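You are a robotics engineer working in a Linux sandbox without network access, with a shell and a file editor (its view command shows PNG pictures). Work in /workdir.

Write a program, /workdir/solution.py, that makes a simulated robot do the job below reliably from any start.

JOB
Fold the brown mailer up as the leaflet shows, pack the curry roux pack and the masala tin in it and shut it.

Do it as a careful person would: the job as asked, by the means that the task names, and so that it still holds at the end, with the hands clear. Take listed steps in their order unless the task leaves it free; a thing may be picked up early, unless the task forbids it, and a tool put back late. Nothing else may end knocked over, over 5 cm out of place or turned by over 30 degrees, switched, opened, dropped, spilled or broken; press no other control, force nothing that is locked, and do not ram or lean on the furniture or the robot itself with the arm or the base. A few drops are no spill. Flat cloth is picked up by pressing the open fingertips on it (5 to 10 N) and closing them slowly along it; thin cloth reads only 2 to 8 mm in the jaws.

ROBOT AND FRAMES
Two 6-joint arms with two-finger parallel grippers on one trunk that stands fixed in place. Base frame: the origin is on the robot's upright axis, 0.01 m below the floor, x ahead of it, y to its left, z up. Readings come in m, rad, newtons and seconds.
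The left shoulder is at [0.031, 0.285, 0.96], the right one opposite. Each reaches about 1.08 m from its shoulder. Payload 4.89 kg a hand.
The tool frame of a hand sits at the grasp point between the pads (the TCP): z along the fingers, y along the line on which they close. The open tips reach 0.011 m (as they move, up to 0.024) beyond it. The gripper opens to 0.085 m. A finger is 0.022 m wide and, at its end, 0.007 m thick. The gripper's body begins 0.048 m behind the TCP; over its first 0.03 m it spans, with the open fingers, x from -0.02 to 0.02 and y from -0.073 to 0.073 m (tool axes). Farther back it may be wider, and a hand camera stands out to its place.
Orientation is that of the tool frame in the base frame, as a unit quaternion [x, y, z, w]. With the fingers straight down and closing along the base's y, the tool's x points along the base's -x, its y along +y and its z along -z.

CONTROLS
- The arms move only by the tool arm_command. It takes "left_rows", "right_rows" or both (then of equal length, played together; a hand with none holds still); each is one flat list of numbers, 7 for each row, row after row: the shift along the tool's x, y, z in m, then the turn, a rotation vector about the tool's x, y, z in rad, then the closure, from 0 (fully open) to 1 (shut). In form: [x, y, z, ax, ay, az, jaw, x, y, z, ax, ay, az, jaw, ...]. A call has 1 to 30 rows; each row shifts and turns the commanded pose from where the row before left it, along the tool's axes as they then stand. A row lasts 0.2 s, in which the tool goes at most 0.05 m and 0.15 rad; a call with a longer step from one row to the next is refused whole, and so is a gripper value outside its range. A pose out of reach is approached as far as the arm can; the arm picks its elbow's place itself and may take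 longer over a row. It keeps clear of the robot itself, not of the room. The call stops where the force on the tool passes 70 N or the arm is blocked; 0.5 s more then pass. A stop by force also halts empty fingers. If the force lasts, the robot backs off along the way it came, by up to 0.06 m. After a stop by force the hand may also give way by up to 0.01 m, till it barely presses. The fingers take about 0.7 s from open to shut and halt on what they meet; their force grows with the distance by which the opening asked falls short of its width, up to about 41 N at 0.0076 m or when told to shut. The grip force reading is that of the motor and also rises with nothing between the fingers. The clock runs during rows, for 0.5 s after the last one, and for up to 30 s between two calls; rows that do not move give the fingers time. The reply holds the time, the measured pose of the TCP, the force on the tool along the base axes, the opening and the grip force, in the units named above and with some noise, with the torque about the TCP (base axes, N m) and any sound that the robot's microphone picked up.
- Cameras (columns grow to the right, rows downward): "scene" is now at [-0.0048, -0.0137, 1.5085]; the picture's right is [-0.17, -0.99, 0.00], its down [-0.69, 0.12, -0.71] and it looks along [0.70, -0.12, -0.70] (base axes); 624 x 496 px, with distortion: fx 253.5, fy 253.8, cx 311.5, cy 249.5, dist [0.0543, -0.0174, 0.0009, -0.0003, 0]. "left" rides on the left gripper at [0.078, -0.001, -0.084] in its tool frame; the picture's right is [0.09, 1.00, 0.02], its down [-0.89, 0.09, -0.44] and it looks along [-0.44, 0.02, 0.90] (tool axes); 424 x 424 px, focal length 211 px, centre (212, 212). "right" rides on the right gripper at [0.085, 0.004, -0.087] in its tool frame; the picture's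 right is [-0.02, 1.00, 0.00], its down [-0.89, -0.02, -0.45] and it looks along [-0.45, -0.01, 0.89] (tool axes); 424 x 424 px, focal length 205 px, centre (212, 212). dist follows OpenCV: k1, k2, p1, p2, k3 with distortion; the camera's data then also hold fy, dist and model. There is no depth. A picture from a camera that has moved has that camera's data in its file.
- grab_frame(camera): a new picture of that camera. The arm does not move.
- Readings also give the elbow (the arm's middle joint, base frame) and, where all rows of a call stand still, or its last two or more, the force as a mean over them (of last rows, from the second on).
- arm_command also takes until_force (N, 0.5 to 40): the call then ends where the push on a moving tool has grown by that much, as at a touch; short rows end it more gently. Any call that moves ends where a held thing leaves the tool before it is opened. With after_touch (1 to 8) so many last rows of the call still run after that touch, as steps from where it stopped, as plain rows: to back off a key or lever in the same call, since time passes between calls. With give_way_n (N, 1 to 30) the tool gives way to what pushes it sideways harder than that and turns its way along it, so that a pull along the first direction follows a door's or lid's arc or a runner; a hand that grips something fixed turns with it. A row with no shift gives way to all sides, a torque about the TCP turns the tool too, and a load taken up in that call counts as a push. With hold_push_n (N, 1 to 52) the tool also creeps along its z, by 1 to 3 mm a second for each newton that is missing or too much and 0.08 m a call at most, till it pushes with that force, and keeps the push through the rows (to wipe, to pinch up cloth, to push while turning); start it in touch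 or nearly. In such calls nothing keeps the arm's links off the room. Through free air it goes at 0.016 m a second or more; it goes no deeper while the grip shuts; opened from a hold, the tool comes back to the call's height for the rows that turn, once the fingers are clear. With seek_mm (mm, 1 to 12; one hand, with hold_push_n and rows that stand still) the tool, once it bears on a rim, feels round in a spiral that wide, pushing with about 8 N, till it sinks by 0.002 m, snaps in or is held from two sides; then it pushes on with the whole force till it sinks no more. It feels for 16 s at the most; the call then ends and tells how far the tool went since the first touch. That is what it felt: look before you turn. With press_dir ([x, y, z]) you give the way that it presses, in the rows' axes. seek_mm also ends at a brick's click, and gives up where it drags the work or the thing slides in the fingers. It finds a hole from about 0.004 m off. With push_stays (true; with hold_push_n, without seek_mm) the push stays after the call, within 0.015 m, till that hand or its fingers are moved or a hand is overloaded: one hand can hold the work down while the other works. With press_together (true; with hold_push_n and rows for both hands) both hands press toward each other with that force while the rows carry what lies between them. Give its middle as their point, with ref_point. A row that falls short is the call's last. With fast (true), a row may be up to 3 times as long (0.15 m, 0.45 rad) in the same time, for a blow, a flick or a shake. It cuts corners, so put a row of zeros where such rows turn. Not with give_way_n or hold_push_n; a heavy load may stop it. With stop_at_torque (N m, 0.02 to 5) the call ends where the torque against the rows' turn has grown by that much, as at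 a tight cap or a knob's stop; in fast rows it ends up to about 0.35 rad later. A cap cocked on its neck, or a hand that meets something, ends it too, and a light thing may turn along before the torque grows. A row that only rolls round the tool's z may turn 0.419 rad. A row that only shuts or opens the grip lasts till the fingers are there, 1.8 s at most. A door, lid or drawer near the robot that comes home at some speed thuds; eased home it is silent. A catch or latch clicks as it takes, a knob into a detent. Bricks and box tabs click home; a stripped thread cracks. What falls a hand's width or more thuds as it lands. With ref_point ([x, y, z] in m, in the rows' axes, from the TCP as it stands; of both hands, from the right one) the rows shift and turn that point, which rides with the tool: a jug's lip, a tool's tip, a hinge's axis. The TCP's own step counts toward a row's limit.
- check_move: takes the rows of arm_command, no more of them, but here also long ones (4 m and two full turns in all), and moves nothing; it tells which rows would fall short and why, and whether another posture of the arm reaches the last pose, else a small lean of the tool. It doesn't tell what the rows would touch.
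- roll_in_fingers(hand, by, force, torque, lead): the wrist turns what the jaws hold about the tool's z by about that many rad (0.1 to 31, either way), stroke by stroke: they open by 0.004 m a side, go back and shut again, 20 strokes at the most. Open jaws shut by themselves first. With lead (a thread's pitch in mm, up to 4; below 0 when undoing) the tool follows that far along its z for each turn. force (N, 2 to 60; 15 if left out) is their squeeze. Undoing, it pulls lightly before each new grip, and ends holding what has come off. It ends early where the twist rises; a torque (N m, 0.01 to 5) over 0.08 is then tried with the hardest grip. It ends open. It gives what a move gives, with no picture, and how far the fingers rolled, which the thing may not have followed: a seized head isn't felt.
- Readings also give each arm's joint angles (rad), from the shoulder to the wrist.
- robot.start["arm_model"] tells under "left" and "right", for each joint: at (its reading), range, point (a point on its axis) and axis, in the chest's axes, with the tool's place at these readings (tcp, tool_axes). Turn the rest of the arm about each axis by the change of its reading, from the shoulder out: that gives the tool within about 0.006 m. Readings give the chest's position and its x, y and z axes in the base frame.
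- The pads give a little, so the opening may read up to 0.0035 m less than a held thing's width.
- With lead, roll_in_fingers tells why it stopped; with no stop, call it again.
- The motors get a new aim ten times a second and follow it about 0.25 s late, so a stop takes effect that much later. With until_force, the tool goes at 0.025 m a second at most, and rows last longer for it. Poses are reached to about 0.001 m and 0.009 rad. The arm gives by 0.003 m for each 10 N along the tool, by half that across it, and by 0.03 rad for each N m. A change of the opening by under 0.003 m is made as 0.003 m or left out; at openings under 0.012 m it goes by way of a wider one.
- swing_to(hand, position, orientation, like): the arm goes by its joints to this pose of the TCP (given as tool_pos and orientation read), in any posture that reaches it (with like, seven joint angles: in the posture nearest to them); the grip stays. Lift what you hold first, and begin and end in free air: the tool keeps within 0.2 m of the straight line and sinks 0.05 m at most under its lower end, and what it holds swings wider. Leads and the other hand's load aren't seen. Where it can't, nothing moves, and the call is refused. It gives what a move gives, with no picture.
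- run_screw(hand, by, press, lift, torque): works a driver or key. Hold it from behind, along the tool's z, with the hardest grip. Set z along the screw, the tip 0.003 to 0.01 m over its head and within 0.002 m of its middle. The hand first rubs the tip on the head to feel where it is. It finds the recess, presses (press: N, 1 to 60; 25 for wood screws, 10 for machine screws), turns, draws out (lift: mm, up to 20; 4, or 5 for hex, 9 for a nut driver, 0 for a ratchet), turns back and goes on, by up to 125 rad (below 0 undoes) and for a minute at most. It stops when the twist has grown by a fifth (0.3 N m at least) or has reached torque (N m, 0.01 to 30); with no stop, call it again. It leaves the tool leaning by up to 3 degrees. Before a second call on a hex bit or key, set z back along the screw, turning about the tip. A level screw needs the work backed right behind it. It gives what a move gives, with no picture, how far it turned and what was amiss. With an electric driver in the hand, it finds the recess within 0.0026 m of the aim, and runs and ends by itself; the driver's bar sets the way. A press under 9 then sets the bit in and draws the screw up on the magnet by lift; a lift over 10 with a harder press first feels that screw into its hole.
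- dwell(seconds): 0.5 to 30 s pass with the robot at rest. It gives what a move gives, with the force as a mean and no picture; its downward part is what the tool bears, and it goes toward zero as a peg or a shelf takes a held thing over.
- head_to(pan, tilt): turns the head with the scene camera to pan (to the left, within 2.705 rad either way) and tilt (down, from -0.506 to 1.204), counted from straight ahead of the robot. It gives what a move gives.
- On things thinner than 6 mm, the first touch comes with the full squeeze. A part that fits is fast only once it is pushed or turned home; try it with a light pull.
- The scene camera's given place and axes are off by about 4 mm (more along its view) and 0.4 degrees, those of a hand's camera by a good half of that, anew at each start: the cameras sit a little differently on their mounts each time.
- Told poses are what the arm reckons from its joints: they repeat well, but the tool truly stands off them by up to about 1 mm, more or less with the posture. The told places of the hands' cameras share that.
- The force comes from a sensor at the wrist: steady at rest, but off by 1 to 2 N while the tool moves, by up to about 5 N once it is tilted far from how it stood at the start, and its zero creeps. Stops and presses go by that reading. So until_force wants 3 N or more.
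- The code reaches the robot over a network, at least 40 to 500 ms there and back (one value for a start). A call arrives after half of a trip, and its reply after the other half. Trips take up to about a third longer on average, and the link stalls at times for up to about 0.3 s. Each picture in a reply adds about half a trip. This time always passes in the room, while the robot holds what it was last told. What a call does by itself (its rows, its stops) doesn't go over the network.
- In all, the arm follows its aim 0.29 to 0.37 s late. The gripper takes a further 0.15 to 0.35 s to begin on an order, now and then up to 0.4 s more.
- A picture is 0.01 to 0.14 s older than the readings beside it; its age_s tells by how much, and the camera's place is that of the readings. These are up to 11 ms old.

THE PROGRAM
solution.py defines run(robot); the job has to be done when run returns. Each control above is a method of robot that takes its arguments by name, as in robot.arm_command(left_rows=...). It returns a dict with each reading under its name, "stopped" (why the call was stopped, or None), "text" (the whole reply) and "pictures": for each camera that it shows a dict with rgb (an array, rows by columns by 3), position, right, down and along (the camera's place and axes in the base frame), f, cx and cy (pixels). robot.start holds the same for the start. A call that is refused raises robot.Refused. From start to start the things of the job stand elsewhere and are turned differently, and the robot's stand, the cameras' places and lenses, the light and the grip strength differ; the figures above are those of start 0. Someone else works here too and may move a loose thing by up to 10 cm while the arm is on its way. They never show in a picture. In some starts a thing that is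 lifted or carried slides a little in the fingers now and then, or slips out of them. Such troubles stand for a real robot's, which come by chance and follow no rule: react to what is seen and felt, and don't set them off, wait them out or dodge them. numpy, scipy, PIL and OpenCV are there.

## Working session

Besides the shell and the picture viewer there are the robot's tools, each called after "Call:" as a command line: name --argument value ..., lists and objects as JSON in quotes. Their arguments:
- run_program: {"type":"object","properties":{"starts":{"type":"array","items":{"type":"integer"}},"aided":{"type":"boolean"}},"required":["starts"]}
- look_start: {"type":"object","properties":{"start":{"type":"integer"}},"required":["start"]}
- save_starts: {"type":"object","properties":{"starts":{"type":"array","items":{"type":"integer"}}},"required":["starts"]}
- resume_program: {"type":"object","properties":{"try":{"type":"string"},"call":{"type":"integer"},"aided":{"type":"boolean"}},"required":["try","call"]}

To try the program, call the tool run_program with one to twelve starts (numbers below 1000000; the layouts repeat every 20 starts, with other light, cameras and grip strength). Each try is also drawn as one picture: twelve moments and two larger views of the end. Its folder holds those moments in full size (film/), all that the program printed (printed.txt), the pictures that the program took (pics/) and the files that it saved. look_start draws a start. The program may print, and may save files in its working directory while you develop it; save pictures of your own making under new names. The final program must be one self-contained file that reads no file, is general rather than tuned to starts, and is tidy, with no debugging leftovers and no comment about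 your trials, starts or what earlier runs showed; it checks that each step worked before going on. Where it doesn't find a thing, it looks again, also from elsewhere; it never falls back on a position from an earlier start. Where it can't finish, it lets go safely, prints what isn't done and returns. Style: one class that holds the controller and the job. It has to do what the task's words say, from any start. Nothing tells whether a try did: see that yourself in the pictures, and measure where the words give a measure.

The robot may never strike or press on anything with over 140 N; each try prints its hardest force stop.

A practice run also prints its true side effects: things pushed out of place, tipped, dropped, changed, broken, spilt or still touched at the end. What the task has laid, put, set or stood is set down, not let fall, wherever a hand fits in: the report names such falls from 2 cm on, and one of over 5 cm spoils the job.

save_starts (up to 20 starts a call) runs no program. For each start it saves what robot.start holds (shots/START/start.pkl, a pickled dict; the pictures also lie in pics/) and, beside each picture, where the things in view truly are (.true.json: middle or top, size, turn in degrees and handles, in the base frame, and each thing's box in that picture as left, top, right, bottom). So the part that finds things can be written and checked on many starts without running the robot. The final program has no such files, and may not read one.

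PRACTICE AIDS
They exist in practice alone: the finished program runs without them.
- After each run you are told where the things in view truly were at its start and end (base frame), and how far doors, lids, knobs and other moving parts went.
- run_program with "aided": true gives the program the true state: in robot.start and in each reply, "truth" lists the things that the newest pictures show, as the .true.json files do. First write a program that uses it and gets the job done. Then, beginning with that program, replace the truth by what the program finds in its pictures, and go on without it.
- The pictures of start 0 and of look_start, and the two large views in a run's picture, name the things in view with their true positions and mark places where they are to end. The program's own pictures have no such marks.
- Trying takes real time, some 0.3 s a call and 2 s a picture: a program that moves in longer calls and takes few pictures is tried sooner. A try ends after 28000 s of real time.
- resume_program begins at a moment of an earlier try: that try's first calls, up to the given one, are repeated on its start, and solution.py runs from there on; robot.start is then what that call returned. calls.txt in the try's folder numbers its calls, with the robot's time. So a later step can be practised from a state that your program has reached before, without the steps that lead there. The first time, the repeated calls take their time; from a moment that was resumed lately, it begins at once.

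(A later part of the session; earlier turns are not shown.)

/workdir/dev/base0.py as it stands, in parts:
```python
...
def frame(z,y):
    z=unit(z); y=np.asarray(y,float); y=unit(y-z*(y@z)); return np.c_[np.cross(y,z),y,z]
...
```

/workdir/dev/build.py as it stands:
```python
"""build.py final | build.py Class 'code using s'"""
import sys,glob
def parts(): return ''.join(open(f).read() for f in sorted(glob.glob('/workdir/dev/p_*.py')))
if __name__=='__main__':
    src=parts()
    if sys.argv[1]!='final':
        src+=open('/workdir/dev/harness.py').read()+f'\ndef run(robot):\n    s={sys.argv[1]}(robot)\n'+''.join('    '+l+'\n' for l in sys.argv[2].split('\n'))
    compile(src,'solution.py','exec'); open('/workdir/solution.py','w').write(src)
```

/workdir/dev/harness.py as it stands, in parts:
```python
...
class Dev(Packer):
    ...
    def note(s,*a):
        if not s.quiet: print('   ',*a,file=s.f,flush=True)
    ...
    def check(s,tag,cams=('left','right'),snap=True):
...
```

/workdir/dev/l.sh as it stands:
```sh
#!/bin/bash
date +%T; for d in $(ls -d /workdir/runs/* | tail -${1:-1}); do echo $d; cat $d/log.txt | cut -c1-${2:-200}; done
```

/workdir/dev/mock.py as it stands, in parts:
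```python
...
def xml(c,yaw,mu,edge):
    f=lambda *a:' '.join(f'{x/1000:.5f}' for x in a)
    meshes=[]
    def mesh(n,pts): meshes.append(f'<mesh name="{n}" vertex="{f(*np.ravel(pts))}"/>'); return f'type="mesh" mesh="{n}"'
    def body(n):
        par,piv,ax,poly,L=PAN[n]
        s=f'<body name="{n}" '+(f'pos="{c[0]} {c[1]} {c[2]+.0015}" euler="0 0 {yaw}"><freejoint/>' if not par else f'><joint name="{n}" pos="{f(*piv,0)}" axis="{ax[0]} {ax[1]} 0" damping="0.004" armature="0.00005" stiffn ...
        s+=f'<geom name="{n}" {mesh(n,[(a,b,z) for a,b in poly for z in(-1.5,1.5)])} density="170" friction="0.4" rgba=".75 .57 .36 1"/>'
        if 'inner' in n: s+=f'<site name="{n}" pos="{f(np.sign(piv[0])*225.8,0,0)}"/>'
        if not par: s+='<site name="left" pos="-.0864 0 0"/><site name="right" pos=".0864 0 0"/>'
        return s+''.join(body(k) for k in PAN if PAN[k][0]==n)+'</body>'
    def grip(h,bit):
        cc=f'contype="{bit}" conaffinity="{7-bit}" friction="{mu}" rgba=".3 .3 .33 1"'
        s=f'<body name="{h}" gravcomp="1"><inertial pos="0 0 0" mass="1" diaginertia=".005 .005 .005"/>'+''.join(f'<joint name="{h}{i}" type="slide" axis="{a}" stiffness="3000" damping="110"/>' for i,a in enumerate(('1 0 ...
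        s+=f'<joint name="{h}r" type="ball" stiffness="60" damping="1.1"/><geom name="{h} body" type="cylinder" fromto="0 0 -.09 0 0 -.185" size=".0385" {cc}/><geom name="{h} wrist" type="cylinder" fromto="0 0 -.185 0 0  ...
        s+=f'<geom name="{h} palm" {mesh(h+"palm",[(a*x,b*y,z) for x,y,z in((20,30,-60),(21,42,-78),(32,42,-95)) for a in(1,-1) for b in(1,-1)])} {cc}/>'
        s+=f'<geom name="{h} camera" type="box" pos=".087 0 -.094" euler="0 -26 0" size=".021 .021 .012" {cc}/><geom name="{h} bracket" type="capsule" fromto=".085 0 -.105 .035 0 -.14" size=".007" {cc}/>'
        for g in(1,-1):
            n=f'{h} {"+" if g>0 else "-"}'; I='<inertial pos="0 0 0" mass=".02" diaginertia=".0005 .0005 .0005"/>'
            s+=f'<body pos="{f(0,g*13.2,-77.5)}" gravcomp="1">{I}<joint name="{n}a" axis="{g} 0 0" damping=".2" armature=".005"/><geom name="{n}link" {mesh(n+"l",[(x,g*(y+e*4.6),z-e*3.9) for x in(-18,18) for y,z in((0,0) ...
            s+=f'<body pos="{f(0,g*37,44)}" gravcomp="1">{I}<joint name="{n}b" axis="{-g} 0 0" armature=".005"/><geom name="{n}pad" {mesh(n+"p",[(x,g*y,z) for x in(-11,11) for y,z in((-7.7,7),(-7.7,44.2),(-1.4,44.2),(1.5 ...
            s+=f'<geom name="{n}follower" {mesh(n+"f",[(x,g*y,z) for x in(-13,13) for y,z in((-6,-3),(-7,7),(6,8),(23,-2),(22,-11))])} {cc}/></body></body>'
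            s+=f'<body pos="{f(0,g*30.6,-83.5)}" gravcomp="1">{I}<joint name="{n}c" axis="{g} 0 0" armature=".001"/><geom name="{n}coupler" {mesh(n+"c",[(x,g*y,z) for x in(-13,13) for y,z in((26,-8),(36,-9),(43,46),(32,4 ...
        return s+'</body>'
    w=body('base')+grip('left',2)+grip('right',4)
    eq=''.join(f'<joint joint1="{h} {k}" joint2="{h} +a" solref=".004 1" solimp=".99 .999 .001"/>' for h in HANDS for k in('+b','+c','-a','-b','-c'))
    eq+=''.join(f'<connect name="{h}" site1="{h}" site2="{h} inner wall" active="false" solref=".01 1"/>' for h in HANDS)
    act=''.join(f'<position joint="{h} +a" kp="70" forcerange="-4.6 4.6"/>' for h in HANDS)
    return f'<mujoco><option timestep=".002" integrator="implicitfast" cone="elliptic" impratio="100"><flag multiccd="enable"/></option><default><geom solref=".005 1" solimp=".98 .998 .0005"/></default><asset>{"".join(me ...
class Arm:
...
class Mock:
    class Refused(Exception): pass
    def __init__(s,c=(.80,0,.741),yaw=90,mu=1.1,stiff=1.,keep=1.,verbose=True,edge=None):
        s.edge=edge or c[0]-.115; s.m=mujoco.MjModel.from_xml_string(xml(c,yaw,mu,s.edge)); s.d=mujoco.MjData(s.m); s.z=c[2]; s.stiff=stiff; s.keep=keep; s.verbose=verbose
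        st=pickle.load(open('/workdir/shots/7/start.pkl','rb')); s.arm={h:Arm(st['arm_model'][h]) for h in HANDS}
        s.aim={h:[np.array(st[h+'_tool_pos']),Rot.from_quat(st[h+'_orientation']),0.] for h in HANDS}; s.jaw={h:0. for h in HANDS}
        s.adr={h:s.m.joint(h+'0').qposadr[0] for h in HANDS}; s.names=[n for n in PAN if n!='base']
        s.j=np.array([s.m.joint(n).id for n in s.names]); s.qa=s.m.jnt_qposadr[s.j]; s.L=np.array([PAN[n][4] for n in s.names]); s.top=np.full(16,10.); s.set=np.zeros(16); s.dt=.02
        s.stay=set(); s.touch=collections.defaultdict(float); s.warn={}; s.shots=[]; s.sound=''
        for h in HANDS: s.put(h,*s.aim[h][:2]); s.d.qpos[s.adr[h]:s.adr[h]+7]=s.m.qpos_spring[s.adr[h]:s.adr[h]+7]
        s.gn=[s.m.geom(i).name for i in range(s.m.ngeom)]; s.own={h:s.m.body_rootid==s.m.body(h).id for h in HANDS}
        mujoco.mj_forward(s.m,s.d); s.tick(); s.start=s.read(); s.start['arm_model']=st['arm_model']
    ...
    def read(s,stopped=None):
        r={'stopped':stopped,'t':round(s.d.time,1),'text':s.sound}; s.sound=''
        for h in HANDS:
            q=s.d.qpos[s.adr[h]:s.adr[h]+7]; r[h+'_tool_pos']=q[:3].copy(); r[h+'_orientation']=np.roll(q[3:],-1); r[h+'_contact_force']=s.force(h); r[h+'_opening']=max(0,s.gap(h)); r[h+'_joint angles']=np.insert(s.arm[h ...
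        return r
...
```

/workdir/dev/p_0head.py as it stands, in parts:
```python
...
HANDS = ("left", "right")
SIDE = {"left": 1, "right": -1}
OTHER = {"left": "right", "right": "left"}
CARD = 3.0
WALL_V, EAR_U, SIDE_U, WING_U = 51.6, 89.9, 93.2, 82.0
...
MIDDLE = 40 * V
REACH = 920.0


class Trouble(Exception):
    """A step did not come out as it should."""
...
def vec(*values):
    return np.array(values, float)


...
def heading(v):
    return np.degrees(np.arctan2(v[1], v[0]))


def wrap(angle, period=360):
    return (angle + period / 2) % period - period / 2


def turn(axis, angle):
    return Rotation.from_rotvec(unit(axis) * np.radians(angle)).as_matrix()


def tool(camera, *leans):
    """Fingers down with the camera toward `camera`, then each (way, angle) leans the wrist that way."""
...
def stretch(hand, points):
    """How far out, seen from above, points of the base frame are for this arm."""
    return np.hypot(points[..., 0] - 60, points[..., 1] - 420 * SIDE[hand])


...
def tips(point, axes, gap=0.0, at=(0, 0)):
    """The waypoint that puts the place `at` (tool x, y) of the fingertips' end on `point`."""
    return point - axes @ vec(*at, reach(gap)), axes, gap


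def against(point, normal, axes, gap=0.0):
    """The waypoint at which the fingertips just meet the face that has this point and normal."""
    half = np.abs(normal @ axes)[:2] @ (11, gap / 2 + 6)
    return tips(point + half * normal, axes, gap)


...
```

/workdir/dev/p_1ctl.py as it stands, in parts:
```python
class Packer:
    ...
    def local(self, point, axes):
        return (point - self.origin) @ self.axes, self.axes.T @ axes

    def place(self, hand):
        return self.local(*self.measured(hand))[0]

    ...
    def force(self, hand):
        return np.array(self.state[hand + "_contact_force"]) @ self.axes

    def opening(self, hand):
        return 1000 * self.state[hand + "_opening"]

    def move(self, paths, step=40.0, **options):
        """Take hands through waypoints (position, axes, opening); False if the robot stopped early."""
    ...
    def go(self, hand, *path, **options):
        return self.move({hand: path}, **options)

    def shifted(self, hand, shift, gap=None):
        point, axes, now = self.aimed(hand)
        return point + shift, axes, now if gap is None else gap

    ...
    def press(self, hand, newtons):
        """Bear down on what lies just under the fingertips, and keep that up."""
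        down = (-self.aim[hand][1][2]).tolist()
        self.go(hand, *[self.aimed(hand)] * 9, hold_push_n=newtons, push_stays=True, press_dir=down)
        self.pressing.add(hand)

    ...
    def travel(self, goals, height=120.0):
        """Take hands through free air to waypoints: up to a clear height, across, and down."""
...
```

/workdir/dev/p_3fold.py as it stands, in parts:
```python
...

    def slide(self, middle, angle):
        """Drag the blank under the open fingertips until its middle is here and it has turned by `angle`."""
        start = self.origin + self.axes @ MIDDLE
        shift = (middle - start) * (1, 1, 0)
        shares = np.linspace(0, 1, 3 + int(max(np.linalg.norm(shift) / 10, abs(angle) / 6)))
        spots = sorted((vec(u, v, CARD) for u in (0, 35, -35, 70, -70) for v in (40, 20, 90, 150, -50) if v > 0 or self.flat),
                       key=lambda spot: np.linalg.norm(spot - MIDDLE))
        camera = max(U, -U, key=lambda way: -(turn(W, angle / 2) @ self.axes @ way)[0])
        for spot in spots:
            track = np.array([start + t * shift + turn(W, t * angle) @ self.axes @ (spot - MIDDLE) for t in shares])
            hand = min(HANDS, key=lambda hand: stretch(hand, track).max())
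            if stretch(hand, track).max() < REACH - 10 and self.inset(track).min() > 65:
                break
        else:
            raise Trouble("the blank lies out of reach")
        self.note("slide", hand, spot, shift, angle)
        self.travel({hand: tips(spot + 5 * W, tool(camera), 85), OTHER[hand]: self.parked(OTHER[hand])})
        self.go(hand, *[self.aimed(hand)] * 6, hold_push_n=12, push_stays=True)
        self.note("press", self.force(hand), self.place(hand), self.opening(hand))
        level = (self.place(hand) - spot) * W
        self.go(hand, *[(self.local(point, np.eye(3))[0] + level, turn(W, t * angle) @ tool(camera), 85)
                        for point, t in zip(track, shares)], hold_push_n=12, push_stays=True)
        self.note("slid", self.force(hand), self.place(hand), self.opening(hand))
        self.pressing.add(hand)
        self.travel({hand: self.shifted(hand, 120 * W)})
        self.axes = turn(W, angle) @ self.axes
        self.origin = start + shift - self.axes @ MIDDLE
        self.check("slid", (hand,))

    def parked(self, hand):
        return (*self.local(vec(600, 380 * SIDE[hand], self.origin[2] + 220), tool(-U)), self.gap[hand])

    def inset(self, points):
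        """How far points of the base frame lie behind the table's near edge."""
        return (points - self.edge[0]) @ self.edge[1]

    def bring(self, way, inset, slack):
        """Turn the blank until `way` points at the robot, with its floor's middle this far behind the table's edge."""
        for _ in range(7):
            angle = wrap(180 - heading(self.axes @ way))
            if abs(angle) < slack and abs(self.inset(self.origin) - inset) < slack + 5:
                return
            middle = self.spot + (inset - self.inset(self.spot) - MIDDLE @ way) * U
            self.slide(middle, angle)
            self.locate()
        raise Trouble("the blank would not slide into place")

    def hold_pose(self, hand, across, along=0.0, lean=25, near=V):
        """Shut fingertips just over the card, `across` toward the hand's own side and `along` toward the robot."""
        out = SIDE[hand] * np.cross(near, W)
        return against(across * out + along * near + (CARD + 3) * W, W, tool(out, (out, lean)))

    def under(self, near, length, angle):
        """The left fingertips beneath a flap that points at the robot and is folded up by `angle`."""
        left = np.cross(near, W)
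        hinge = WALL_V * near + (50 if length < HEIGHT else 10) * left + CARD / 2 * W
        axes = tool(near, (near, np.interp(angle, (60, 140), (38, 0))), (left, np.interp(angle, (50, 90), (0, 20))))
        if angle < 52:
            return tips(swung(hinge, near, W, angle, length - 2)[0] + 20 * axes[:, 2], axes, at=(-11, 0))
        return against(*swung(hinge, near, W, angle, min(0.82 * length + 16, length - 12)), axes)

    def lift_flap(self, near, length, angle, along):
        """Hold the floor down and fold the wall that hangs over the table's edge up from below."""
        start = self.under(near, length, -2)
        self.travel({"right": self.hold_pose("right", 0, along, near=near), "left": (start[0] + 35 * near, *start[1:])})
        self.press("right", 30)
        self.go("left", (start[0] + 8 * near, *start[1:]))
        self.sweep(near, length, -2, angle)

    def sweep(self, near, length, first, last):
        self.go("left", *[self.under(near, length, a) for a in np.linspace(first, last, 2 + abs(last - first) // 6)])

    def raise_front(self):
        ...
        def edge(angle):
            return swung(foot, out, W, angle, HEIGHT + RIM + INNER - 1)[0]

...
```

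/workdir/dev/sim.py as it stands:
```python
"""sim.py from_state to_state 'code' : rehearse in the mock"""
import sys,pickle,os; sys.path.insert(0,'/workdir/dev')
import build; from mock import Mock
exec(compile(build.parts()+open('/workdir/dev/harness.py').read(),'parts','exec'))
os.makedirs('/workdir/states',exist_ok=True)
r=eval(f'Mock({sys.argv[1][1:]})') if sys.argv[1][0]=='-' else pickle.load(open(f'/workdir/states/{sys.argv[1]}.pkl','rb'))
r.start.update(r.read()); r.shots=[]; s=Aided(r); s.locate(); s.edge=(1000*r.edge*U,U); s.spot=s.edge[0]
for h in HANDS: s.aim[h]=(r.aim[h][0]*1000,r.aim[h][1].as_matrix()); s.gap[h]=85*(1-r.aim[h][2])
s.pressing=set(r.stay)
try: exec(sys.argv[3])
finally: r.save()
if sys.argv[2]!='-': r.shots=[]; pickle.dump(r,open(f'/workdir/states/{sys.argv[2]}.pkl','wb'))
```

```bash
cd /workdir && python3 - <<'E'
src=open('dev/p_3fold.py').read()
b=src.index('    def parked(')
new='''    def slide(self, middle, angle):
        """Drag the blank under two fingertips until its middle is here and it has turned by `angle`."""
        start = self.origin + self.axes @ MIDDLE
        shift = (middle - start) * (1, 1, 0)
        spots = np.array([(side * u, v, CARD) for side in (1, -1) for u, v in
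                          ((200, 20), (130, 30), (60, 30), (118, 85), (50, 95), (115, 172), (50, 165), (55, 245))])
        tracks = np.stack([start + t * shift + (spots - MIDDLE) @ (turn(W, t * angle) @ self.axes).T
                           for t in np.linspace(0, 1, 3 + int(np.linalg.norm(shift) / 15 + abs(angle) / 3))], axis=1)
        usable = {hand: [track for track in tracks if self.inset(track).min() > 20
                         and stretch(hand, track).max() < REACH + 40] for hand in HANDS}
        pairs = [(a, b) for a in usable["left"] for b in usable["right"] if (a - b)[:, 1].min() > 100]
        if not pairs:
            raise Trouble("the blank lies out of reach")
        pair = dict(zip(HANDS, max(pairs, key=lambda two: np.linalg.norm(two[0][0] - two[1][0]))))

        def pin(hand, k, height):
            out = SIDE[hand] * V
            point, axes = self.local(pair[hand][k] + height * W, tool(out, (out, 10), (-U, 15)))
            return against(point, W, axes)

        self.note("slide", [pin(hand, 0, 0)[0] for hand in HANDS], shift, angle)
        self.travel({hand: pin(hand, 0, 5) for hand in HANDS})
        self.move({hand: [pin(hand, k, 5) for k in (0, 0, 0, 0, 0, *range(tracks.shape[1]), -1)] for hand in HANDS},
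                  hold_push_n=10, push_stays=True)
        self.note("end", [(self.force(hand), self.place(hand) - pin(hand, -1, 0)[0]) for hand in HANDS])
        self.pressing |= set(HANDS)
        self.travel({hand: pin(hand, -1, 100) for hand in HANDS})
        self.axes = turn(W, angle) @ self.axes
        self.origin = start + shift - self.axes @ MIDDLE
        self.check("slid")

'''
src=src[:b].replace('def slide(','def slide1(')+new+src[b:]
src=src.replace("self.slide(middle, angle)\n","self.slide(middle, angle / np.ceil(abs(angle) / 55 + 1e-6))\n")
open('dev/p_3fold.py','w').write(src)
E
python3 dev/sim.py '-c=(.781,-.068,.735),yaw=97,edge=.63' - 's.bring(-V,55,9)' | cut -c1-170
python3 dev/build.py Aided 's.setup(); m=s.origin+s.axes@MIDDLE+vec(20,60,0); s.slide1(m,90); s.locate(); s.slide1(m,-90); s.locate(); s.raise_front(); s.raise_back(); s.fold_ears("left"); s.fold_ears("right"); s.check("ears",("left","right","scene")); s.roll_side("right"); s.roll_side("left"); s.check("box",("left","right","scene"))'
```

```text
    slide [array([ 54.8, 100.5,  29. ]), array([-203.4,   26.5,   29. ])] [-16.3  72.9  -0. ] 43.25001748417853
    end [(array([ 0.7, -0.1, 10.1]), array([-1.6, -2.1,  0.1])), (array([-5. , -0.8,  9.9]), array([-0.5, -2.7, -0.1]))]
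[12.0] slid:  | [-9.4  2.8  1.6] yaw -6 tilt 0 Fl [0. 0. 0.] Fr [0. 0. 0.] gaps 0.0 0.0
        l-pad|Bwall:18 r+pad|linner:15 {'arms': 223}
    slide [array([67.2, 31.4, 29. ]), array([-113.7,  179.2,   29. ])] [-2.5  5.5 -0. ] 45.16464323752149
    end [(array([ 3.2, -2.8,  9.2]), array([-1.5, -1.4,  0.1])), (array([-1.8,  4.4,  9.1]), array([-1.1, -1.1,  0. ]))]
[21.7] slid:  | [-9.  -1.6  1.5] yaw -7 tilt 0 Fl [0. 0. 0.] Fr [0. 0. 0.] gaps 0.0 0.0
        l-pad|base:17 r+pad|llid wing:15 {'arms': 226}
    slide [array([-123.4,   26.7,   29. ]), array([-49.6, 249.9,  29. ])] [-3.9 -1.9 -0. ] 48.88947753143259
    end [(array([-3. ,  1.2, 12. ]), array([-3.6,  1.7, -0. ])), (array([1.3, 4.7, 9.1]), array([-1.5, -0.2, -0. ]))]
[31.7] slid:  | [-13.5  -8.7   1.6] yaw -6 tilt 0 Fl [0. 0. 0.] Fr [0. 0. 0.] gaps 0.0 0.0
        l-pad|louter:19 r+pad|tuck flap:12 {'arms': 223}
    slide [array([-197.4,   13.2,   29. ]), array([122.3, 171.9,  29. ])] [ -1.1 -12.8  -0. ] 54.96871750258731
    end [(array([-4. ,  1.2, 12.8]), array([-2.4,  3.3, -0.2])), (array([3.6, 1.2, 8.9]), array([-1.4,  0.5,  0. ]))]
[42.3] slid:  | [-8.  -4.2  1.5] yaw -4 tilt 0 Fl [0. 0. 0.] Fr [0. 0. 0.] gaps 0.0 0.0
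        l-pad|linner:20 r+pad|rlid wing:16 {'arms': 271}
```

Call:
run_program --starts '[6]' --aided true

```text
start 6: the program crashed; ended at 130 s after 63 calls; force stops 0; side effects: none; picture: runs/013_start6/film.png
truly, at the start (base frame, m): brown mailer middle [0.781, -0.068, 0.736], turned 97.0 degrees; curry roux pack middle [1.017, 0.334, 0.744], turned -8.0 degrees; brown mailer inside top [0.777, -0.069, 0.738], turned 97.0 degrees; masala tin middle [0.876, -0.341, 0.744], turned 128.0 degrees; brown mailer left lid wing middle [0.63, -0.191, 0.736], turned to 0.0 degrees (shut 90.0, open 0.0); brown mailer left back ear middle [0.713, -0.189, 0.736], turned to 0.0 degrees (shut 90.0, open 0.0); brown mailer left wall top middle [0.799, -0.227, 0.736], turned to -0.0 degrees (shut 90.0, open 0.0); brown mailer left inner wall middle [0.803, -0.261, 0.736], turned to -0.0 degrees (shut 90.0, open 0.0); brown mailer left outer wall middle [0.795, -0.192, 0.736], turned to -0.0 degrees (shut 90.0, open 0.0); brown mailer lid middle [0.618, -0.087, 0.736], turned to -0.0 degrees (shut 90.0, open 0.0); brown mailer back wall middle [0.698, -0.078, 0.736], turned to -0.0 degrees (shut 90.0, open 0.0); brown mailer tuck flap middle [0.541, -0.096, 0.736], turned to -0.0 degrees (shut 90.0, open 0.0); brown mailer left front ear middle [0.875, -0.171, 0.736], turned to -0.0 degrees (shut 90.0, open 0.0); brown mailer front wall middle [0.863, -0.059, 0.736], turned to 0.0 degrees (shut 90.0, open 0.0); brown mailer right lid wing middle [0.606, 0.018, 0.736], turned to 0.0 degrees (shut 90.0, open 0.0); brown mailer right back ear middle [0.687, 0.034, 0.736], turned to 0.0 degrees (shut 90.0, open 0.0)
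truly, at the end (base frame, m): brown mailer middle [0.732, -0.005, 0.736], turned 141.0 degrees; curry roux pack middle [1.017, 0.334, 0.744], turned -8.0 degrees; brown mailer inside top [0.73, -0.008, 0.738], turned 141.0 degrees; masala tin middle [0.876, -0.341, 0.744], turned 128.0 degrees; brown mailer left wall top middle [0.856, -0.106, 0.736], turned to -0.1 degrees (shut 90.0, open 0.0); brown mailer left inner wall middle [0.883, -0.127, 0.736], turned to 0.1 degrees (shut 90.0, open 0.0); brown mailer left outer wall middle [0.829, -0.084, 0.736], turned to 0.0 degrees (shut 90.0, open 0.0); brown mailer right outer wall middle [0.635, 0.074, 0.736], turned to 0.0 degrees (shut 90.0, open 0.0); brown mailer right back ear middle [0.593, 0.002, 0.736], turned to 0.0 degrees (shut 90.0, open 0.0); brown mailer left back ear middle [0.768, -0.14, 0.736], turned to 0.0 degrees (shut 90.0, open 0.0); brown mailer back wall middle [0.68, -0.07, 0.736], turned to -0.0 degrees (shut 90.0, open 0.0); brown mailer right wall top middle [0.608, 0.096, 0.736], turned to -0.0 degrees (shut 90.0, open 0.0); brown mailer left front ear middle [0.871, -0.013, 0.736], turned to 0.0 degrees (shut 90.0, open 0.0); brown mailer right front ear middle [0.696, 0.129, 0.736], turned to 0.0 degrees (shut 90.0, open 0.0); brown mailer right inner wall middle [0.582, 0.117, 0.736], turned to -0.0 degrees (shut 90.0, open 0.0); brown mailer front wall middle [0.784, 0.059, 0.736], turned to 0.0 degrees (shut 90.0, open 0.0)
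truly, parts that move: brown mailer left lid wing turns from 90 (shut) to 0 (open) degrees: 0 at the start, 0 to 0 on the way, 0 at the end; brown mailer left back ear turns from 90 (shut) to 0 (open) degrees: 0 at the start, 0 to 0 on the way, 0 at the end; brown mailer left wall top turns from 90 (shut) to 0 (open) degrees: -0 at the start, -0.1 to -0 on the way, -0.1 at the end; brown mailer left inner wall turns from 90 (shut) to 0 (open) degrees: -0 at the start, -0 to 0.2 on the way, 0.1 at the end; brown mailer left outer wall turns from 90 (shut) to 0 (open) degrees: -0 at the start, -0 to -0 on the way, 0 at the end; brown mailer lid turns from 90 (shut) to 0 (open) degrees: -0 at the start, -0 to -0 on the way, 0 at the end; brown mailer back wall turns from 90 (shut) to 0 (open) degrees: -0 at the start, -0 to -0 on the way, -0 at the end; brown mailer tuck flap turns from 90 (shut) to 0 (open) degrees: -0 at the start, -0 to -0 on the way, -0 at the end
Traceback (most recent call last):
  File "solution.py", line 470, in run
    s.setup(); m=s.origin+s.axes@MIDDLE+vec(20,60,0); s.slide1(m,90); s.locate(); s.slide1(m,-90); s.locate(); s.raise_front(); s.raise_back(); s.fold_ears("left"); s.fold_ears("right"); s.check("ears",("left","right","scene")); s.roll_side("right"); s.roll_side("left"); s.check("box",("left","right","scene"))
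                                                                                                               ~~~~~~~~~~~~~^^
  File "solution.py", line 305, in raise_front
    self.bring(-V, 55, 9)
    ~~~~~~~~~~^^^^^^^^^^^
  File "solution.py", line 277, in bring
    raise Trouble("the blank would not slide into place")
<run_path>.Trouble: the blank would not slide into place
```

```bash
cd /workdir && dev/l.sh
```

```text
12:25:19
/workdir/runs/013_start6
    frame [781.  -68.1 735. ] 96.6605619996569
    slide right [ 0. 40.  3.] [20. 60.  0.] 90
    press [-0.9  3.9 11.8] [ 0.6 39.8 13.4] 85.7
    slid [-2.   2.9 11.4] [56.2 12.7 13.1] 86.4
    astray {'right': array([-0.8, -0.6,  0.2])}
[15.8] 1 slid:  | [-49.8  68.3   1. ] yaw -70 tilt 0 Fl [-0.2 -0.2 -0.1] Fr [ 0.5 -0.5  0.3] gaps 85.3 85.3
    slide right [ 0. 40.  3.] [-17.   40.5   0. ] -90
    press [ 0.6  3.4 13.1] [-0.2 39.2 13.4] 85.7
    slid [-3.  -0.9 11.9] [42.4 35.9 13.1] 86.0
[31.2] 2 slid:  | [15.2  4.   1. ] yaw 85 tilt 0 Fl [0.2 0.4 0.1] Fr [-1.  -0.   0.1] gaps 85.3 85.3
    slide [array([66.1, 34.1, 29. ]), array([-116.5,  179.2,   29. ])] [-29.4  54.8  -0. ] 52.64669785076213
    astray {'left': array([-0.6, -2.7,  0. ]), 'right': array([ 0.4,  0.8, -0.7])}
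    end [(array([-1.5, -5.5, 14.4]), array([-4.9, -6.1, -1.8])), (array([-0.4,  1.7,  3.8]), array([ 0.3, -2.6, -1. ]))]
[47.0] 3 slid:  | [-18.1  42.9   1. ] yaw -39 tilt 0 Fl [-0.2  0.5 -0.1] Fr [0.8 0.  1.3] gaps 0.0 0.0
    slide [array([66.9, 32.5, 29. ]), array([-114.8,  179.3,   29. ])] [16.1 30.9 -0. ] 48.086605646782424
    end [(array([ 2.2, -3.4, 10.2]), array([-2.9, -2.8, -1.4])), (array([1.3, 1.8, 1.8]), array([ 0.8, -1.4,  2.3]))]
[59.9] 4 slid:  | [-7.9 50.7  1. ] yaw -45 tilt 0 Fl [-0.1  0.3 -0.1] Fr [ 0.8 -0.5  1.4] gaps 0.0 0.0
    slide [array([67. , 32.1, 29. ]), array([-114.4,  179.3,   29. ])] [24.8 36.5 -0. ] 47.08814447291186
    astray {'left': array([-0.9, -0.7,  0.4])}
    end [(array([ 3.4, -0.6,  8.7]), array([-2.9, -1.4, -1.8])), (array([0.9, 0.8, 1.5]), array([ 0.8, -0.3,  2. ]))]
    astray {'left': array([ 0.6, -0.9, -0.7])}
[75.0] 5 slid:  | [-6.6 52.1  1. ] yaw -45 tilt 0 Fl [-0.   0.1  0. ] Fr [ 1.8 -0.1  1. ] gaps 0.0 0.0
    slide [array([67.1, 31.9, 29. ]), array([-114.2,  179.3,   29. ])] [24.6 38.2 -0. ] 46.41555321096454
    end [(array([ 4.2, -0.5, 10.1]), array([-3.4, -1.8, -2. ])), (array([1.3, 1.4, 2.1]), array([ 0.6, -0.7,  2.3]))]
[88.0] 6 slid:  | [-7.2 50.2  1. ] yaw -44 tilt 0 Fl [-0.3  0.2 -0.1] Fr [1.4 0.4 1.7] gaps 0.0 0.0
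    slide [array([67.1, 31.6, 29. ]), array([-113.9,  179.2,   29. ])] [22.9 38.  -0. ] 45.705794996016834
    astray {'right': array([ 0.5,  0.2, -1.3])}
    end [(array([ 2.1, -2.5,  8.9]), array([-2.5, -1.9, -1.5])), (array([0.5, 1. , 1.4]), array([ 0.2, -1.7,  0.5]))]
[102.1] 7 slid:  | [-6.9 49.4  1. ] yaw -43 tilt 0 Fl [0.1 0.2 0.1] Fr [ 0.9 -0.2  0.3] gaps 0.0 0.0
    slide [array([67.2, 31.3, 29. ]), array([-113.6,  179.2,   29. ])] [21.3 37.8 -0. ] 44.78086994173403
    end [(array([ 3.8, -1.2, 10.8]), array([-3.6, -1.8, -1.6])), (array([0.1, 1.1, 0.8]), array([-0.8, -0.7, -0.4]))]
    astray {'right': array([ 0.8, -0.8,  0.2])}
[116.0] 8 slid:  | [-7.6 48.6  1. ] yaw -42 tilt 0 Fl [-0.2  0.2  0.4] Fr [ 1.9 -0.1  1.7] gaps 0.0 0.0
    slide [array([67.3, 30.9, 29. ]), array([-113.2,  179.1,   29. ])] [18.5 38.1 -0. ] 43.88839223368196
    astray {'right': array([-1.1,  0.1,  0.2])}
    end [(array([ 3.3, -1.9, 10.3]), array([-2.7, -2. , -1.7])), (array([1.4, 1.3, 1.2]), array([-0.1, -0.8,  1.9]))]
[129.7] 9 slid:  | [-7.4 46.8  1. ] yaw -41 tilt 0 Fl [-0.3  0.   0.3] Fr [ 1.7 -0.5  1.5] gaps 0.0 0.0
```

```bash
cd /workdir
python3 - <<'E'
src=open('dev/p_3fold.py').read()
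a=src.index('    def slide1(');b=src.index('    def hold_pose(')
new='''    def inset(self, points):
        """How far points of the base frame lie behind the table's near edge."""
        return (points - self.edge[0]) @ self.edge[1]

    def pin(self, hand, point):
        """Shut fingertips just over this point of the base frame."""
        out = SIDE[hand] * V
        lean = np.interp(stretch(hand, point), (REACH - 40, REACH + 40), (0, 20))
        point, axes = self.local(point + 4 * W, tool(out, (out, 12), (-U, lean)))
        return against(point, W, axes)

    def can_pin(self, hand, points):
        return (self.inset(points) > 20) & (stretch(hand, points) < REACH + 40)

    def drag(self, hand, track):
        """Bear down on the card and draw it along a track in the base frame."""
        self.go(hand, *[self.pin(hand, point) for point in (*[track[0]] * 4, *track, track[-1])],
                step=15, hold_push_n=18, push_stays=True)
        self.note("dragged", self.force(hand), self.force(OTHER[hand]))
        self.pressing.add(hand)
        self.travel({hand: self.shifted(hand, 110 * W) for hand in self.pressing})

    def shove(self, shift):
        """Slide the blank without turning it."""
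        hand, track = next(((hand, track) for spot in sorted(SPOTS, key=lambda spot: np.linalg.norm(spot - MIDDLE))
                            for track in [self.origin + self.axes @ spot + np.outer((0, 0.5, 1), shift)]
                            for hand in HANDS[::1 if track[1, 1] > 0 else -1] if self.can_pin(hand, track).all()), (None, None))
        if not hand:
            raise Trouble("the blank lies out of reach")
        self.note("shove", hand, self.local(track[0], np.eye(3))[0], shift)
        self.travel({hand: self.pin(hand, track[0]), OTHER[hand]: self.parked(OTHER[hand])})
        self.drag(hand, track)
        self.origin = self.origin + shift
        self.check("shoved")

    def spin(self, angle):
        """Pin the blank's middle with one hand and draw it round with the other, as far as one stroke goes."""
        middle = self.origin + self.axes @ MIDDLE
        angles = np.linspace(0, angle, 2 + int(abs(angle) / 4))
        strokes = []
        for spot in SPOTS:
            track = np.array([middle + turn(W, a) @ self.axes @ (spot - MIDDLE) for a in angles])
            for hand in HANDS:
                count = np.cumprod(self.can_pin(hand, track) & (SIDE[hand] * (track - middle)[:, 1] > 70)).sum()
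                radius = np.linalg.norm(spot - MIDDLE)
                if count > 1 and radius > 110:
                    strokes.append((count + radius / 50, hand, track[:count], angles[count - 1]))
        if not strokes:
            raise Trouble("the blank cannot be turned")
        _, hand, track, angle = max(strokes, key=lambda stroke: stroke[0])
        self.note("spin", hand, self.local(track[0], np.eye(3))[0], angle)
        self.travel({hand: self.pin(hand, track[0]), OTHER[hand]: self.pin(OTHER[hand], middle + CARD * W)})
        self.press(OTHER[hand], 8)
        self.drag(hand, track)
        self.axes = turn(W, angle) @ self.axes
        self.origin = middle - self.axes @ MIDDLE
        self.check("spun")

    def parked(self, hand):
        out = SIDE[hand] * V
        return (*self.local(self.spot * (1, 1, 0) + 280 * out + (self.origin[2] + 180) * W, tool(out, (out, 12))), 0.0)

    def bring(self, way, inset, slack):
        """Turn the blank until `way` points at the robot, with its floor's middle this far behind the table's edge."""
        for _ in range(14):
            angle = wrap(180 - heading(self.axes @ way))
            shift = (self.spot + (inset - self.inset(self.spot) - MIDDLE @ way) * U - self.origin - self.axes @ MIDDLE) * (1, 1, 0)
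            if np.linalg.norm(shift) > 40 or abs(angle) < slack and abs(shift[0]) > slack + 4:
                self.shove(shift)
            elif abs(angle) >= slack:
                self.spin(angle)
            else:
                return
            self.locate()
        raise Trouble("the blank would not slide into place")

'''
src=src[:a]+new+src[b:]
open('dev/p_3fold.py','w').write(src)
s=open('dev/p_0head.py').read().replace("REACH = 920.0\n","""SPOTS = [np.array((side * u, v, CARD)) for side in (1, -1) for u, v in
         ((0, 25), (60, 25), (130, 20), (190, 10), (112, 85), (50, 85), (108, 172), (50, 165), (0, 175), (50, 240), (0, 240))]
REACH = 920.0
"""); open('dev/p_0head.py','w').write(s)
E
sed -i 's/yaw=90,mu=1.1/yaw=90,mu=.7/; s/friction="0.4" rgba=".75/friction="0.35" rgba=".75/; s/friction=".4" rgba=".5/friction=".35" rgba=".5/' dev/mock.py
python3 dev/sim.py '-c=(.781,-.068,.735),yaw=97,edge=.63' - 's.bring(-V,55,9)' | cut -c1-170
```

```text
    shove right [ 0. 25.  3.] [-16.3  72.9  -0. ]
    dragged [-5.3 -0.5 15.7] [0. 0. 0.]
[8.6] shoved:  | [-1.8  0.1  1.5] yaw 1 tilt 0 Fl [0. 0. 0.] Fr [0. 0. 0.] gaps 0.0 0.0
        r+pad|base:23 r-pad|base:15 {'arms': 349}
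    spin right [-112.   85.    3.] 66.5554243153042
    dragged [-4.5  4.1 17.9] [ 0.5  2.6 11.2]
[20.8] spun:  | [-82.3 -46.5   1.5] yaw -44 tilt 0 Fl [0. 0. 0.] Fr [0. 0. 0.] gaps 0.0 0.0
        l+pad|Bwall:6 l+pad|base:12 l+pad|lid:2 l-pad|Bwall:13 l-pad|base:12 l-pad|lid:5 r+pad|lBear:14 r-pad|lBear:15 {'arms': 159}
    shove left [-0. 25.  3.] [-68.3 -38.6  -0. ]
    dragged [ 0.2 -5.3 16.1] [0. 0. 0.]
[28.5] shoved:  | [-0.9 -4.1  1.5] yaw 0 tilt 0 Fl [0. 0. 0.] Fr [0. 0. 0.] gaps 0.0 0.0
        l+pad|base:16 l-pad|base:14 {'arms': 159}
    spin right [-108.  172.    3.] 82.76631626907606
    dragged [-5.1  5.6 16.6] [ 2.7 -1.1  8.1]
[40.7] spun:  | [-45.  -16.1   1.6] yaw -21 tilt 0 Fl [0. 0. 0.] Fr [0. 0. 0.] gaps 0.0 0.0
        l+pad|Bwall:7 l+pad|base:10 l-pad|Bwall:7 l-pad|base:18 r+pad|llid wing:20 r-pad|llid wing:21 {'arms': 197}
    spin right [ 50. 240.   3.] 79.8507536424882
    dragged [ 2.4  7.5 17.9] [ 0.4 -2.   8.1]
[52.9] spun:  | [-51.1  17.4   1.5] yaw -21 tilt 0 Fl [0. 0. 0.] Fr [0. 0. 0.] gaps 0.0 0.0
        l+pad|base:11 l-pad|base:10 r+pad|tuck flap:27 r-pad|tuck flap:14 {'arms': 191}
    shove left [ 0. 25.  3.] [-44.8 -65.1  -0. ]
    dragged [-6.2  0.7 18.2] [0. 0. 0.]
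[61.3] shoved:  | [-0.7  0.9  1.5] yaw 1 tilt 0 Fl [0. 0. 0.] Fr [0. 0. 0.] gaps 0.0 0.0
        l+pad|base:19 l-pad|base:19 {'arms': 193}
    spin left [-190.   10.    3.] 27.53345547430203
    dragged [-4.2  7.7 20.6] [ 0.5 -2.1  8.3]
[71.5] spun:  | [ -4.4 -11.8   1.5] yaw -7 tilt 0 Fl [0. 0. 0.] Fr [0. 0. 0.] gaps 0.0 0.0
        l+pad|linner:13 l-pad|linner:16 r+pad|Bwall:6 r+pad|base:5 r-pad|Bwall:7 r-pad|base:4 {'arms': 244}
```

```bash
cd /workdir && sed -i 's/step=15, hold_push_n=18,/step=self.STEP, hold_push_n=self.DRAG,/; s/self.press(OTHER\[hand\], 8)/self.press(OTHER[hand], self.PIVOT)/' dev/p_3fold.py && python3 dev/build.py Aided 's.setup(); s.STEP,s.DRAG=15,18; s.shove(vec(10,80,0)); s.locate()
for k,(s.PIVOT,s.DRAG,s.STEP) in enumerate(((8,18,15),(20,18,15),(20,10,15),(15,30,15),(20,18,6),(10,10,6))):
    s.note(s.PIVOT,s.DRAG,s.STEP); s.spin(wrap((120,60)[k%2]-heading(s.axes[:,0]))); s.locate()'
```

```text
(no output)
```

Call:
run_program --starts '[6]' --aided true

```text
start 6: the program ran to its end; ended at 98 s after 55 calls; force stops 1, the hardest at 70 N; side effects: none; picture: runs/014_start6/film.png
truly, at the start (base frame, m): brown mailer middle [0.781, -0.068, 0.736], turned 97.0 degrees; curry roux pack middle [1.017, 0.334, 0.744], turned -8.0 degrees; brown mailer inside top [0.777, -0.069, 0.738], turned 97.0 degrees; masala tin middle [0.876, -0.341, 0.744], turned 128.0 degrees; brown mailer left lid wing middle [0.63, -0.191, 0.736], turned to 0.0 degrees (shut 90.0, open 0.0); brown mailer left back ear middle [0.713, -0.189, 0.736], turned to 0.0 degrees (shut 90.0, open 0.0); brown mailer left wall top middle [0.799, -0.227, 0.736], turned to -0.0 degrees (shut 90.0, open 0.0); brown mailer left inner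 wall middle [0.803, -0.261, 0.736], turned to -0.0 degrees (shut 90.0, open 0.0); brown mailer left outer wall middle [0.795, -0.192, 0.736], turned to -0.0 degrees (shut 90.0, open 0.0); brown mailer lid middle [0.618, -0.087, 0.736], turned to -0.0 degrees (shut 90.0, open 0.0); brown mailer back wall middle [0.698, -0.078, 0.736], turned to -0.0 degrees (shut 90.0, open 0.0); brown mailer tuck flap middle [0.541, -0.096, 0.736], turned to -0.0 degrees (shut 90.0, open 0.0); brown mailer left front ear middle [0.875, -0.171, 0.736], turned to -0.0 degrees (shut 90.0, open 0.0); brown mailer front wall middle [0.863, -0.059, 0.736], turned to 0.0 degrees (shut 90.0, open 0.0); brown mailer right lid wing middle [0.606, 0.018, 0.736], turned to 0.0 degrees (shut 90.0, open 0.0); brown mailer right back ear middle [0.687, 0.034, 0.736], turned to 0.0 degrees (shut 90.0, open 0.0)
truly, at the end (base frame, m): brown mailer middle [0.809, -0.031, 0.736], turned 72.0 degrees; curry roux pack middle [1.017, 0.334, 0.744], turned -8.0 degrees; brown mailer inside top [0.805, -0.03, 0.738], turned 72.0 degrees; masala tin middle [0.876, -0.341, 0.744], turned 128.0 degrees; brown mailer right inner wall middle [0.868, 0.154, 0.736], turned to 0.1 degrees (shut 90.0, open 0.0); brown mailer right wall top middle [0.857, 0.122, 0.736], turned to -0.1 degrees (shut 90.0, open 0.0); brown mailer back wall middle [0.73, -0.006, 0.736], turned to 0.0 degrees (shut 90.0, open 0.0); brown mailer right outer wall middle [0.847, 0.088, 0.736], turned to 0.0 degrees (shut 90.0, open 0.0); brown mailer right front ear middle [0.921, 0.052, 0.736], turned to 0.0 degrees (shut 90.0, open 0.0); brown mailer left back ear middle [0.697, -0.114, 0.736], turned to 0.0 degrees (shut 90.0, open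 0.0); brown mailer lid middle [0.652, 0.019, 0.736], turned to -0.0 degrees (shut 90.0, open 0.0); brown mailer right back ear middle [0.765, 0.101, 0.736], turned to 0.0 degrees (shut 90.0, open 0.0); brown mailer front wall middle [0.888, -0.056, 0.736], turned to 0.1 degrees (shut 90.0, open 0.0); brown mailer left outer wall middle [0.771, -0.15, 0.736], turned to 0.0 degrees (shut 90.0, open 0.0); brown mailer left lid wing middle [0.621, -0.081, 0.736], turned to 0.0 degrees (shut 90.0, open 0.0); brown mailer left wall top middle [0.761, -0.183, 0.736], turned to -0.0 degrees (shut 90.0, open 0.0)
truly, parts that move: brown mailer left lid wing turns from 90 (shut) to 0 (open) degrees: 0 at the start, 0 to 0 on the way, 0 at the end; brown mailer left back ear turns from 90 (shut) to 0 (open) degrees: 0 at the start, 0 to 0 on the way, 0 at the end; brown mailer left wall top turns from 90 (shut) to 0 (open) degrees: -0 at the start, -0 to -0 on the way, -0 at the end; brown mailer left inner wall turns from 90 (shut) to 0 (open) degrees: -0 at the start, -0 to -0 on the way, -0 at the end; brown mailer left outer wall turns from 90 (shut) to 0 (open) degrees: -0 at the start, -0 to -0 on the way, 0 at the end; brown mailer lid turns from 90 (shut) to 0 (open) degrees: -0 at the start, -0.1 to -0 on the way, -0 at the end; brown mailer back wall turns from 90 (shut) to 0 (open) degrees: -0 at the start, -0 to 0.1 on the way, 0 at the end; brown mailer tuck flap turns from 90 (shut) to 0 (open) degrees: -0 at the start, -0 to -0 on the way, -0 at the end
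```

```bash
cd /workdir && dev/l.sh | grep -v astray
```

```text
12:29:33
/workdir/runs/014_start6
    frame [781.  -68.1 735. ] 96.6605619996569
    shove right [ 0. 25.  3.] [10. 80.  0.]
    dragged [-3.2  1.7  9.8] [ 0.   0.  -0.1]
[12.4] 1 shoved:  | [-15.    0.8   1. ] yaw 0 tilt 0 Fl [0.  0.1 0.2] Fr [0.1 1.2 0.7] gaps 0.0 0.0
    8 18 15
    spin left [190.  10.   3.] 22.651597002945607
    dragged [ 1.1 -6.9 14.9] [0.2 2.2 7.4]
[24.7] 2 spun:  | [-6.8  7.4  1. ] yaw -12 tilt 0 Fl [ 0.   0.4 -0.1] Fr [0.5 0.5 0.4] gaps 0.0 0.0
    20 18 15
    spin left [190.  10.   3.] -48.195979354383724
    t 34.6 TEXT ['stopped in row 17 (left hand): the force on the tool passed its limit at 70 N (the readings are from after the']
    dragged [1.9 2.9 5.4] [1.3 2.  3.9]
[38.2] 3 spun:  | [27.8  0.6  1. ] yaw 38 tilt 0 Fl [-0.5  0.2 -0.1] Fr [-0.5  1.   0.7] gaps 0.0 0.0
    20 10 15
    spin left [190.  10.   3.] 22.152418496855546
    dragged [ 1.3 -3.4  6.3] [-0.5  6.1 19.7]
[51.3] 4 spun:  | [-15.2   3.1   1. ] yaw -22 tilt 0 Fl [ 0.1 -0.   0.3] Fr [1.2 1.5 0.9] gaps 0.0 0.0
    15 30 15
    spin left [190.  10.   3.] -37.933288196600756
    dragged [ 7.9  7.6 23.1] [-2.3  0.5 15. ]
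[64.1] 5 spun:  | [ 14.2 -10.1   1. ] yaw 19 tilt 0 Fl [-0.3 -0.3 -0.2] Fr [-0.8  1.3  0.9] gaps 0.0 0.0
    20 18 6
    spin left [190.  10.   3.] 40.643799686536255
    dragged [ 4.1 -8.  15.7] [-2.3  5.3 20.1]
[82.4] 6 spun:  | [-25.9   9.4   1. ] yaw -41 tilt 0 Fl [ 0.4  0.2 -0.1] Fr [1.  0.9 0.9] gaps 0.0 0.0
    10 10 6
    spin left [190.  10.   3.] -19.350836679078213
    dragged [2.6 3.3 7.8] [-3.2 -0.5 10.6]
[97.7] 7 spun:  | [ 9.2 -4.7  1. ] yaw 12 tilt 0 Fl [-0.3  0.2  0.2] Fr [-0.5  0.7  0.9] gaps 0.0 0.0
```

```bash
cd /workdir
python3 - <<'E'
src=open('dev/p_3fold.py').read()
a=src.index('    def pin(');b=src.index('    def hold_pose(')
new='''    def pin(self, hand, point, lean=15):
        """Shut fingertips just over this point of the base frame."""
        out = SIDE[hand] * V
        back = np.interp(stretch(hand, point), (REACH - 20, REACH + 50), (0, 20))
        point, axes = self.local(point + 4 * W, tool(out, (out, lean), (-U, back)))
        return against(point, W, axes)

    def parked(self, hand):
        return self.pin(hand, self.spot * (1, 1, 0) + 280 * SIDE[hand] * V + (self.origin[2] + 160) * W)

    def shove(self, shift):
        """Slide the flat blank under a fingertip without turning it."""
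        start = self.origin + self.axes @ MIDDLE + CARD * W - 30 * U
        hand = "left" if start[1] > 0 else "right"
        shift = shift * min(1, 130 / np.linalg.norm(shift))
        self.travel({hand: self.pin(hand, start), OTHER[hand]: self.parked(OTHER[hand])})
        self.press(hand, 15)
        self.go(hand, self.shifted(hand, shift @ self.axes), step=10, hold_push_n=15, push_stays=True)
        self.note("shove", hand, shift, self.force(hand))
        self.travel({hand: self.shifted(hand, 130 * W)})
        self.origin = self.origin + shift
        self.check("shoved")

    def spin(self, angle):
        """Pin the flat blank's middle with one hand and push it round by an edge with the other, for one stroke."""
        middle, sense = self.origin + self.axes @ MIDDLE, np.sign(angle)
        angles = np.linspace(0, angle + 4 * sense, 3 + int(abs(angle) / 4))
        strokes = []
        for spot in vec(195, -72 * sense, 0), vec(-195, 72 * sense, 0), vec(103 * sense, 238, 0):
            track = np.array([middle + turn(W, a) @ self.axes @ (spot - MIDDLE) for a in angles])
            inset = self.inset(track)
            on_or_leaving = (inset[0] > 10) & ((np.minimum.accumulate(inset) > 0) | (np.gradient(inset) < 0) | (inset < -30))
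            for hand in HANDS:
                count = np.cumprod(on_or_leaving & (stretch(hand, track) < REACH - 20)
                                   & (SIDE[hand] * (track - middle)[:, 1] > 50)).sum()
                strokes.append((count, hand, track[:count]))
        count, hand, track = max(strokes, key=lambda stroke: stroke[0])
        if count < 3:
            raise Trouble("the blank cannot be turned")
        self.note("spin", hand, self.local(track[0], np.eye(3))[0], angles[count - 1] - 4 * sense)
        self.travel({hand: self.pin(hand, track[0], 0), OTHER[hand]: self.pin(OTHER[hand], middle + CARD * W, 20)})
        self.press(OTHER[hand], 8)
        self.go(hand, self.shifted(hand, -12 * W), step=1, until_force=3)
        self.note("touch", self.place(hand), self.force(hand))
        self.go(hand, *[self.shifted(hand, (point - track[0]) @ self.axes) for point in track])
        self.note("end", self.place(hand), self.force(hand), self.force(OTHER[hand]))
        self.travel({hand: self.shifted(hand, 130 * W) for hand in HANDS})
        self.axes = turn(W, angles[count - 1] - 4 * sense) @ self.axes
        self.origin = middle - self.axes @ MIDDLE
        self.check("spun")

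    def carry(self, shift, angle):
        """Take the mailer by its standing front wall and slide it round."""
        middle = self.origin + self.axes @ MIDDLE
        shares = np.linspace(0, 1, 3 + int(abs(angle) / 6))
        camera = max(U, -U, key=lambda way: -(turn(W, angle / 2) @ self.axes @ way)[0])
        frames = [(middle + t * shift - axes @ MIDDLE, axes) for t in shares for axes in [turn(W, t * angle) @ self.axes]]
        spot = vec(-35, -WALL_V, 38)
        self.travel({"right": tips(spot - 5 * V, tool(camera), 50), "left": self.parked("left")})
        grip = tips(spot, tool(camera))
        self.go("right", grip, grip, grip)
        self.go("right", *[(*self.local(origin + axes @ grip[0], axes @ grip[1]), 0) for origin, axes in frames], step=15)
        self.origin, self.axes = frames[-1]
        self.note("carried", self.force("right"), self.opening("right"))
        self.go("right", self.shifted("right", 0, 50), self.shifted("right", 80 * W, 50))
        self.check("carried")

    def bring(self, way, inset, slack):
        """Turn the blank until `way` points at the robot, with its floor's middle this far behind the table's edge."""
        for _ in range(14):
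            angle = wrap(180 - heading(self.axes @ way))
            shift = (self.spot + (inset - self.inset(self.spot) - MIDDLE @ way) * U - self.origin - self.axes @ MIDDLE) * (1, 1, 0)
            if abs(angle) < slack and abs(shift[0]) < slack + 4 and abs(shift[1]) < 40:
                return
            if not self.flat:
                self.carry(shift, angle)
            elif np.linalg.norm(shift) > 40 or abs(angle) < slack:
                self.shove(shift)
            else:
                self.spin(angle)
            self.locate()
        raise Trouble("the blank would not slide into place")

'''
src=src[:a]+new+src[b:]
open('dev/p_3fold.py','w').write(src)
s=open('dev/p_0head.py').read(); a=s.index('SPOTS =');b=s.index('REACH ='); open('dev/p_0head.py','w').write(s[:a]+s[b:])
E
python3 dev/sim.py '-c=(.781,-.068,.735),yaw=97,edge=.63' - 's.raise_front(); s.bring(V,125,4)' | cut -c1-170
python3 dev/build.py Aided 's.setup(); s.raise_front(); s.raise_back(); s.fold_ears("left"); s.fold_ears("right"); s.check("ears",("left","right","scene")); s.roll_side("right"); s.roll_side("left"); s.check("box",("left","right","scene"))'
```

```text
    shove right [-16.3  72.9  -0. ] [-5.6 -0.5 15.7]
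[9.8] shoved:  | [-3.6  0.4  1.5] yaw 0 tilt 0 Fl [0. 0. 0.] Fr [0. 0. 0.] gaps 0.0 0.0
        r+pad|Bwall:13 r-pad|Bwall:12 {'arms': 358}
    spin left [195. -72.   0.] 94.48841237187833
    touch [195.  -72.   24.2] [0. 0. 0.]
    end [ 82.  249.4  24. ] [0. 0. 0.] [-2.1 -0.5  8. ]
[23.8] spun:  | [10.4 21.8  1.5] yaw -6 tilt 0 Fl [0. 0. 0.] Fr [0. 0. 0.] gaps 0.0 0.0
        l+pad|table:16 l-pad|rinner:5 l-pad|table:16 r+pad|base:8 r-pad|base:8 {'arms': 205}Traceback (most recent call last):
  File "/workdir/dev/sim.py", line 10, in <module>
    try: exec(sys.argv[3])
         ~~~~^^^^^^^^^^^^^
  File "<string>", line 1, in <module>
  File "parts", line 314, in raise_front
  File "parts", line 284, in bring
  File "parts", line 243, in spin
Trouble: the blank cannot be turned
```

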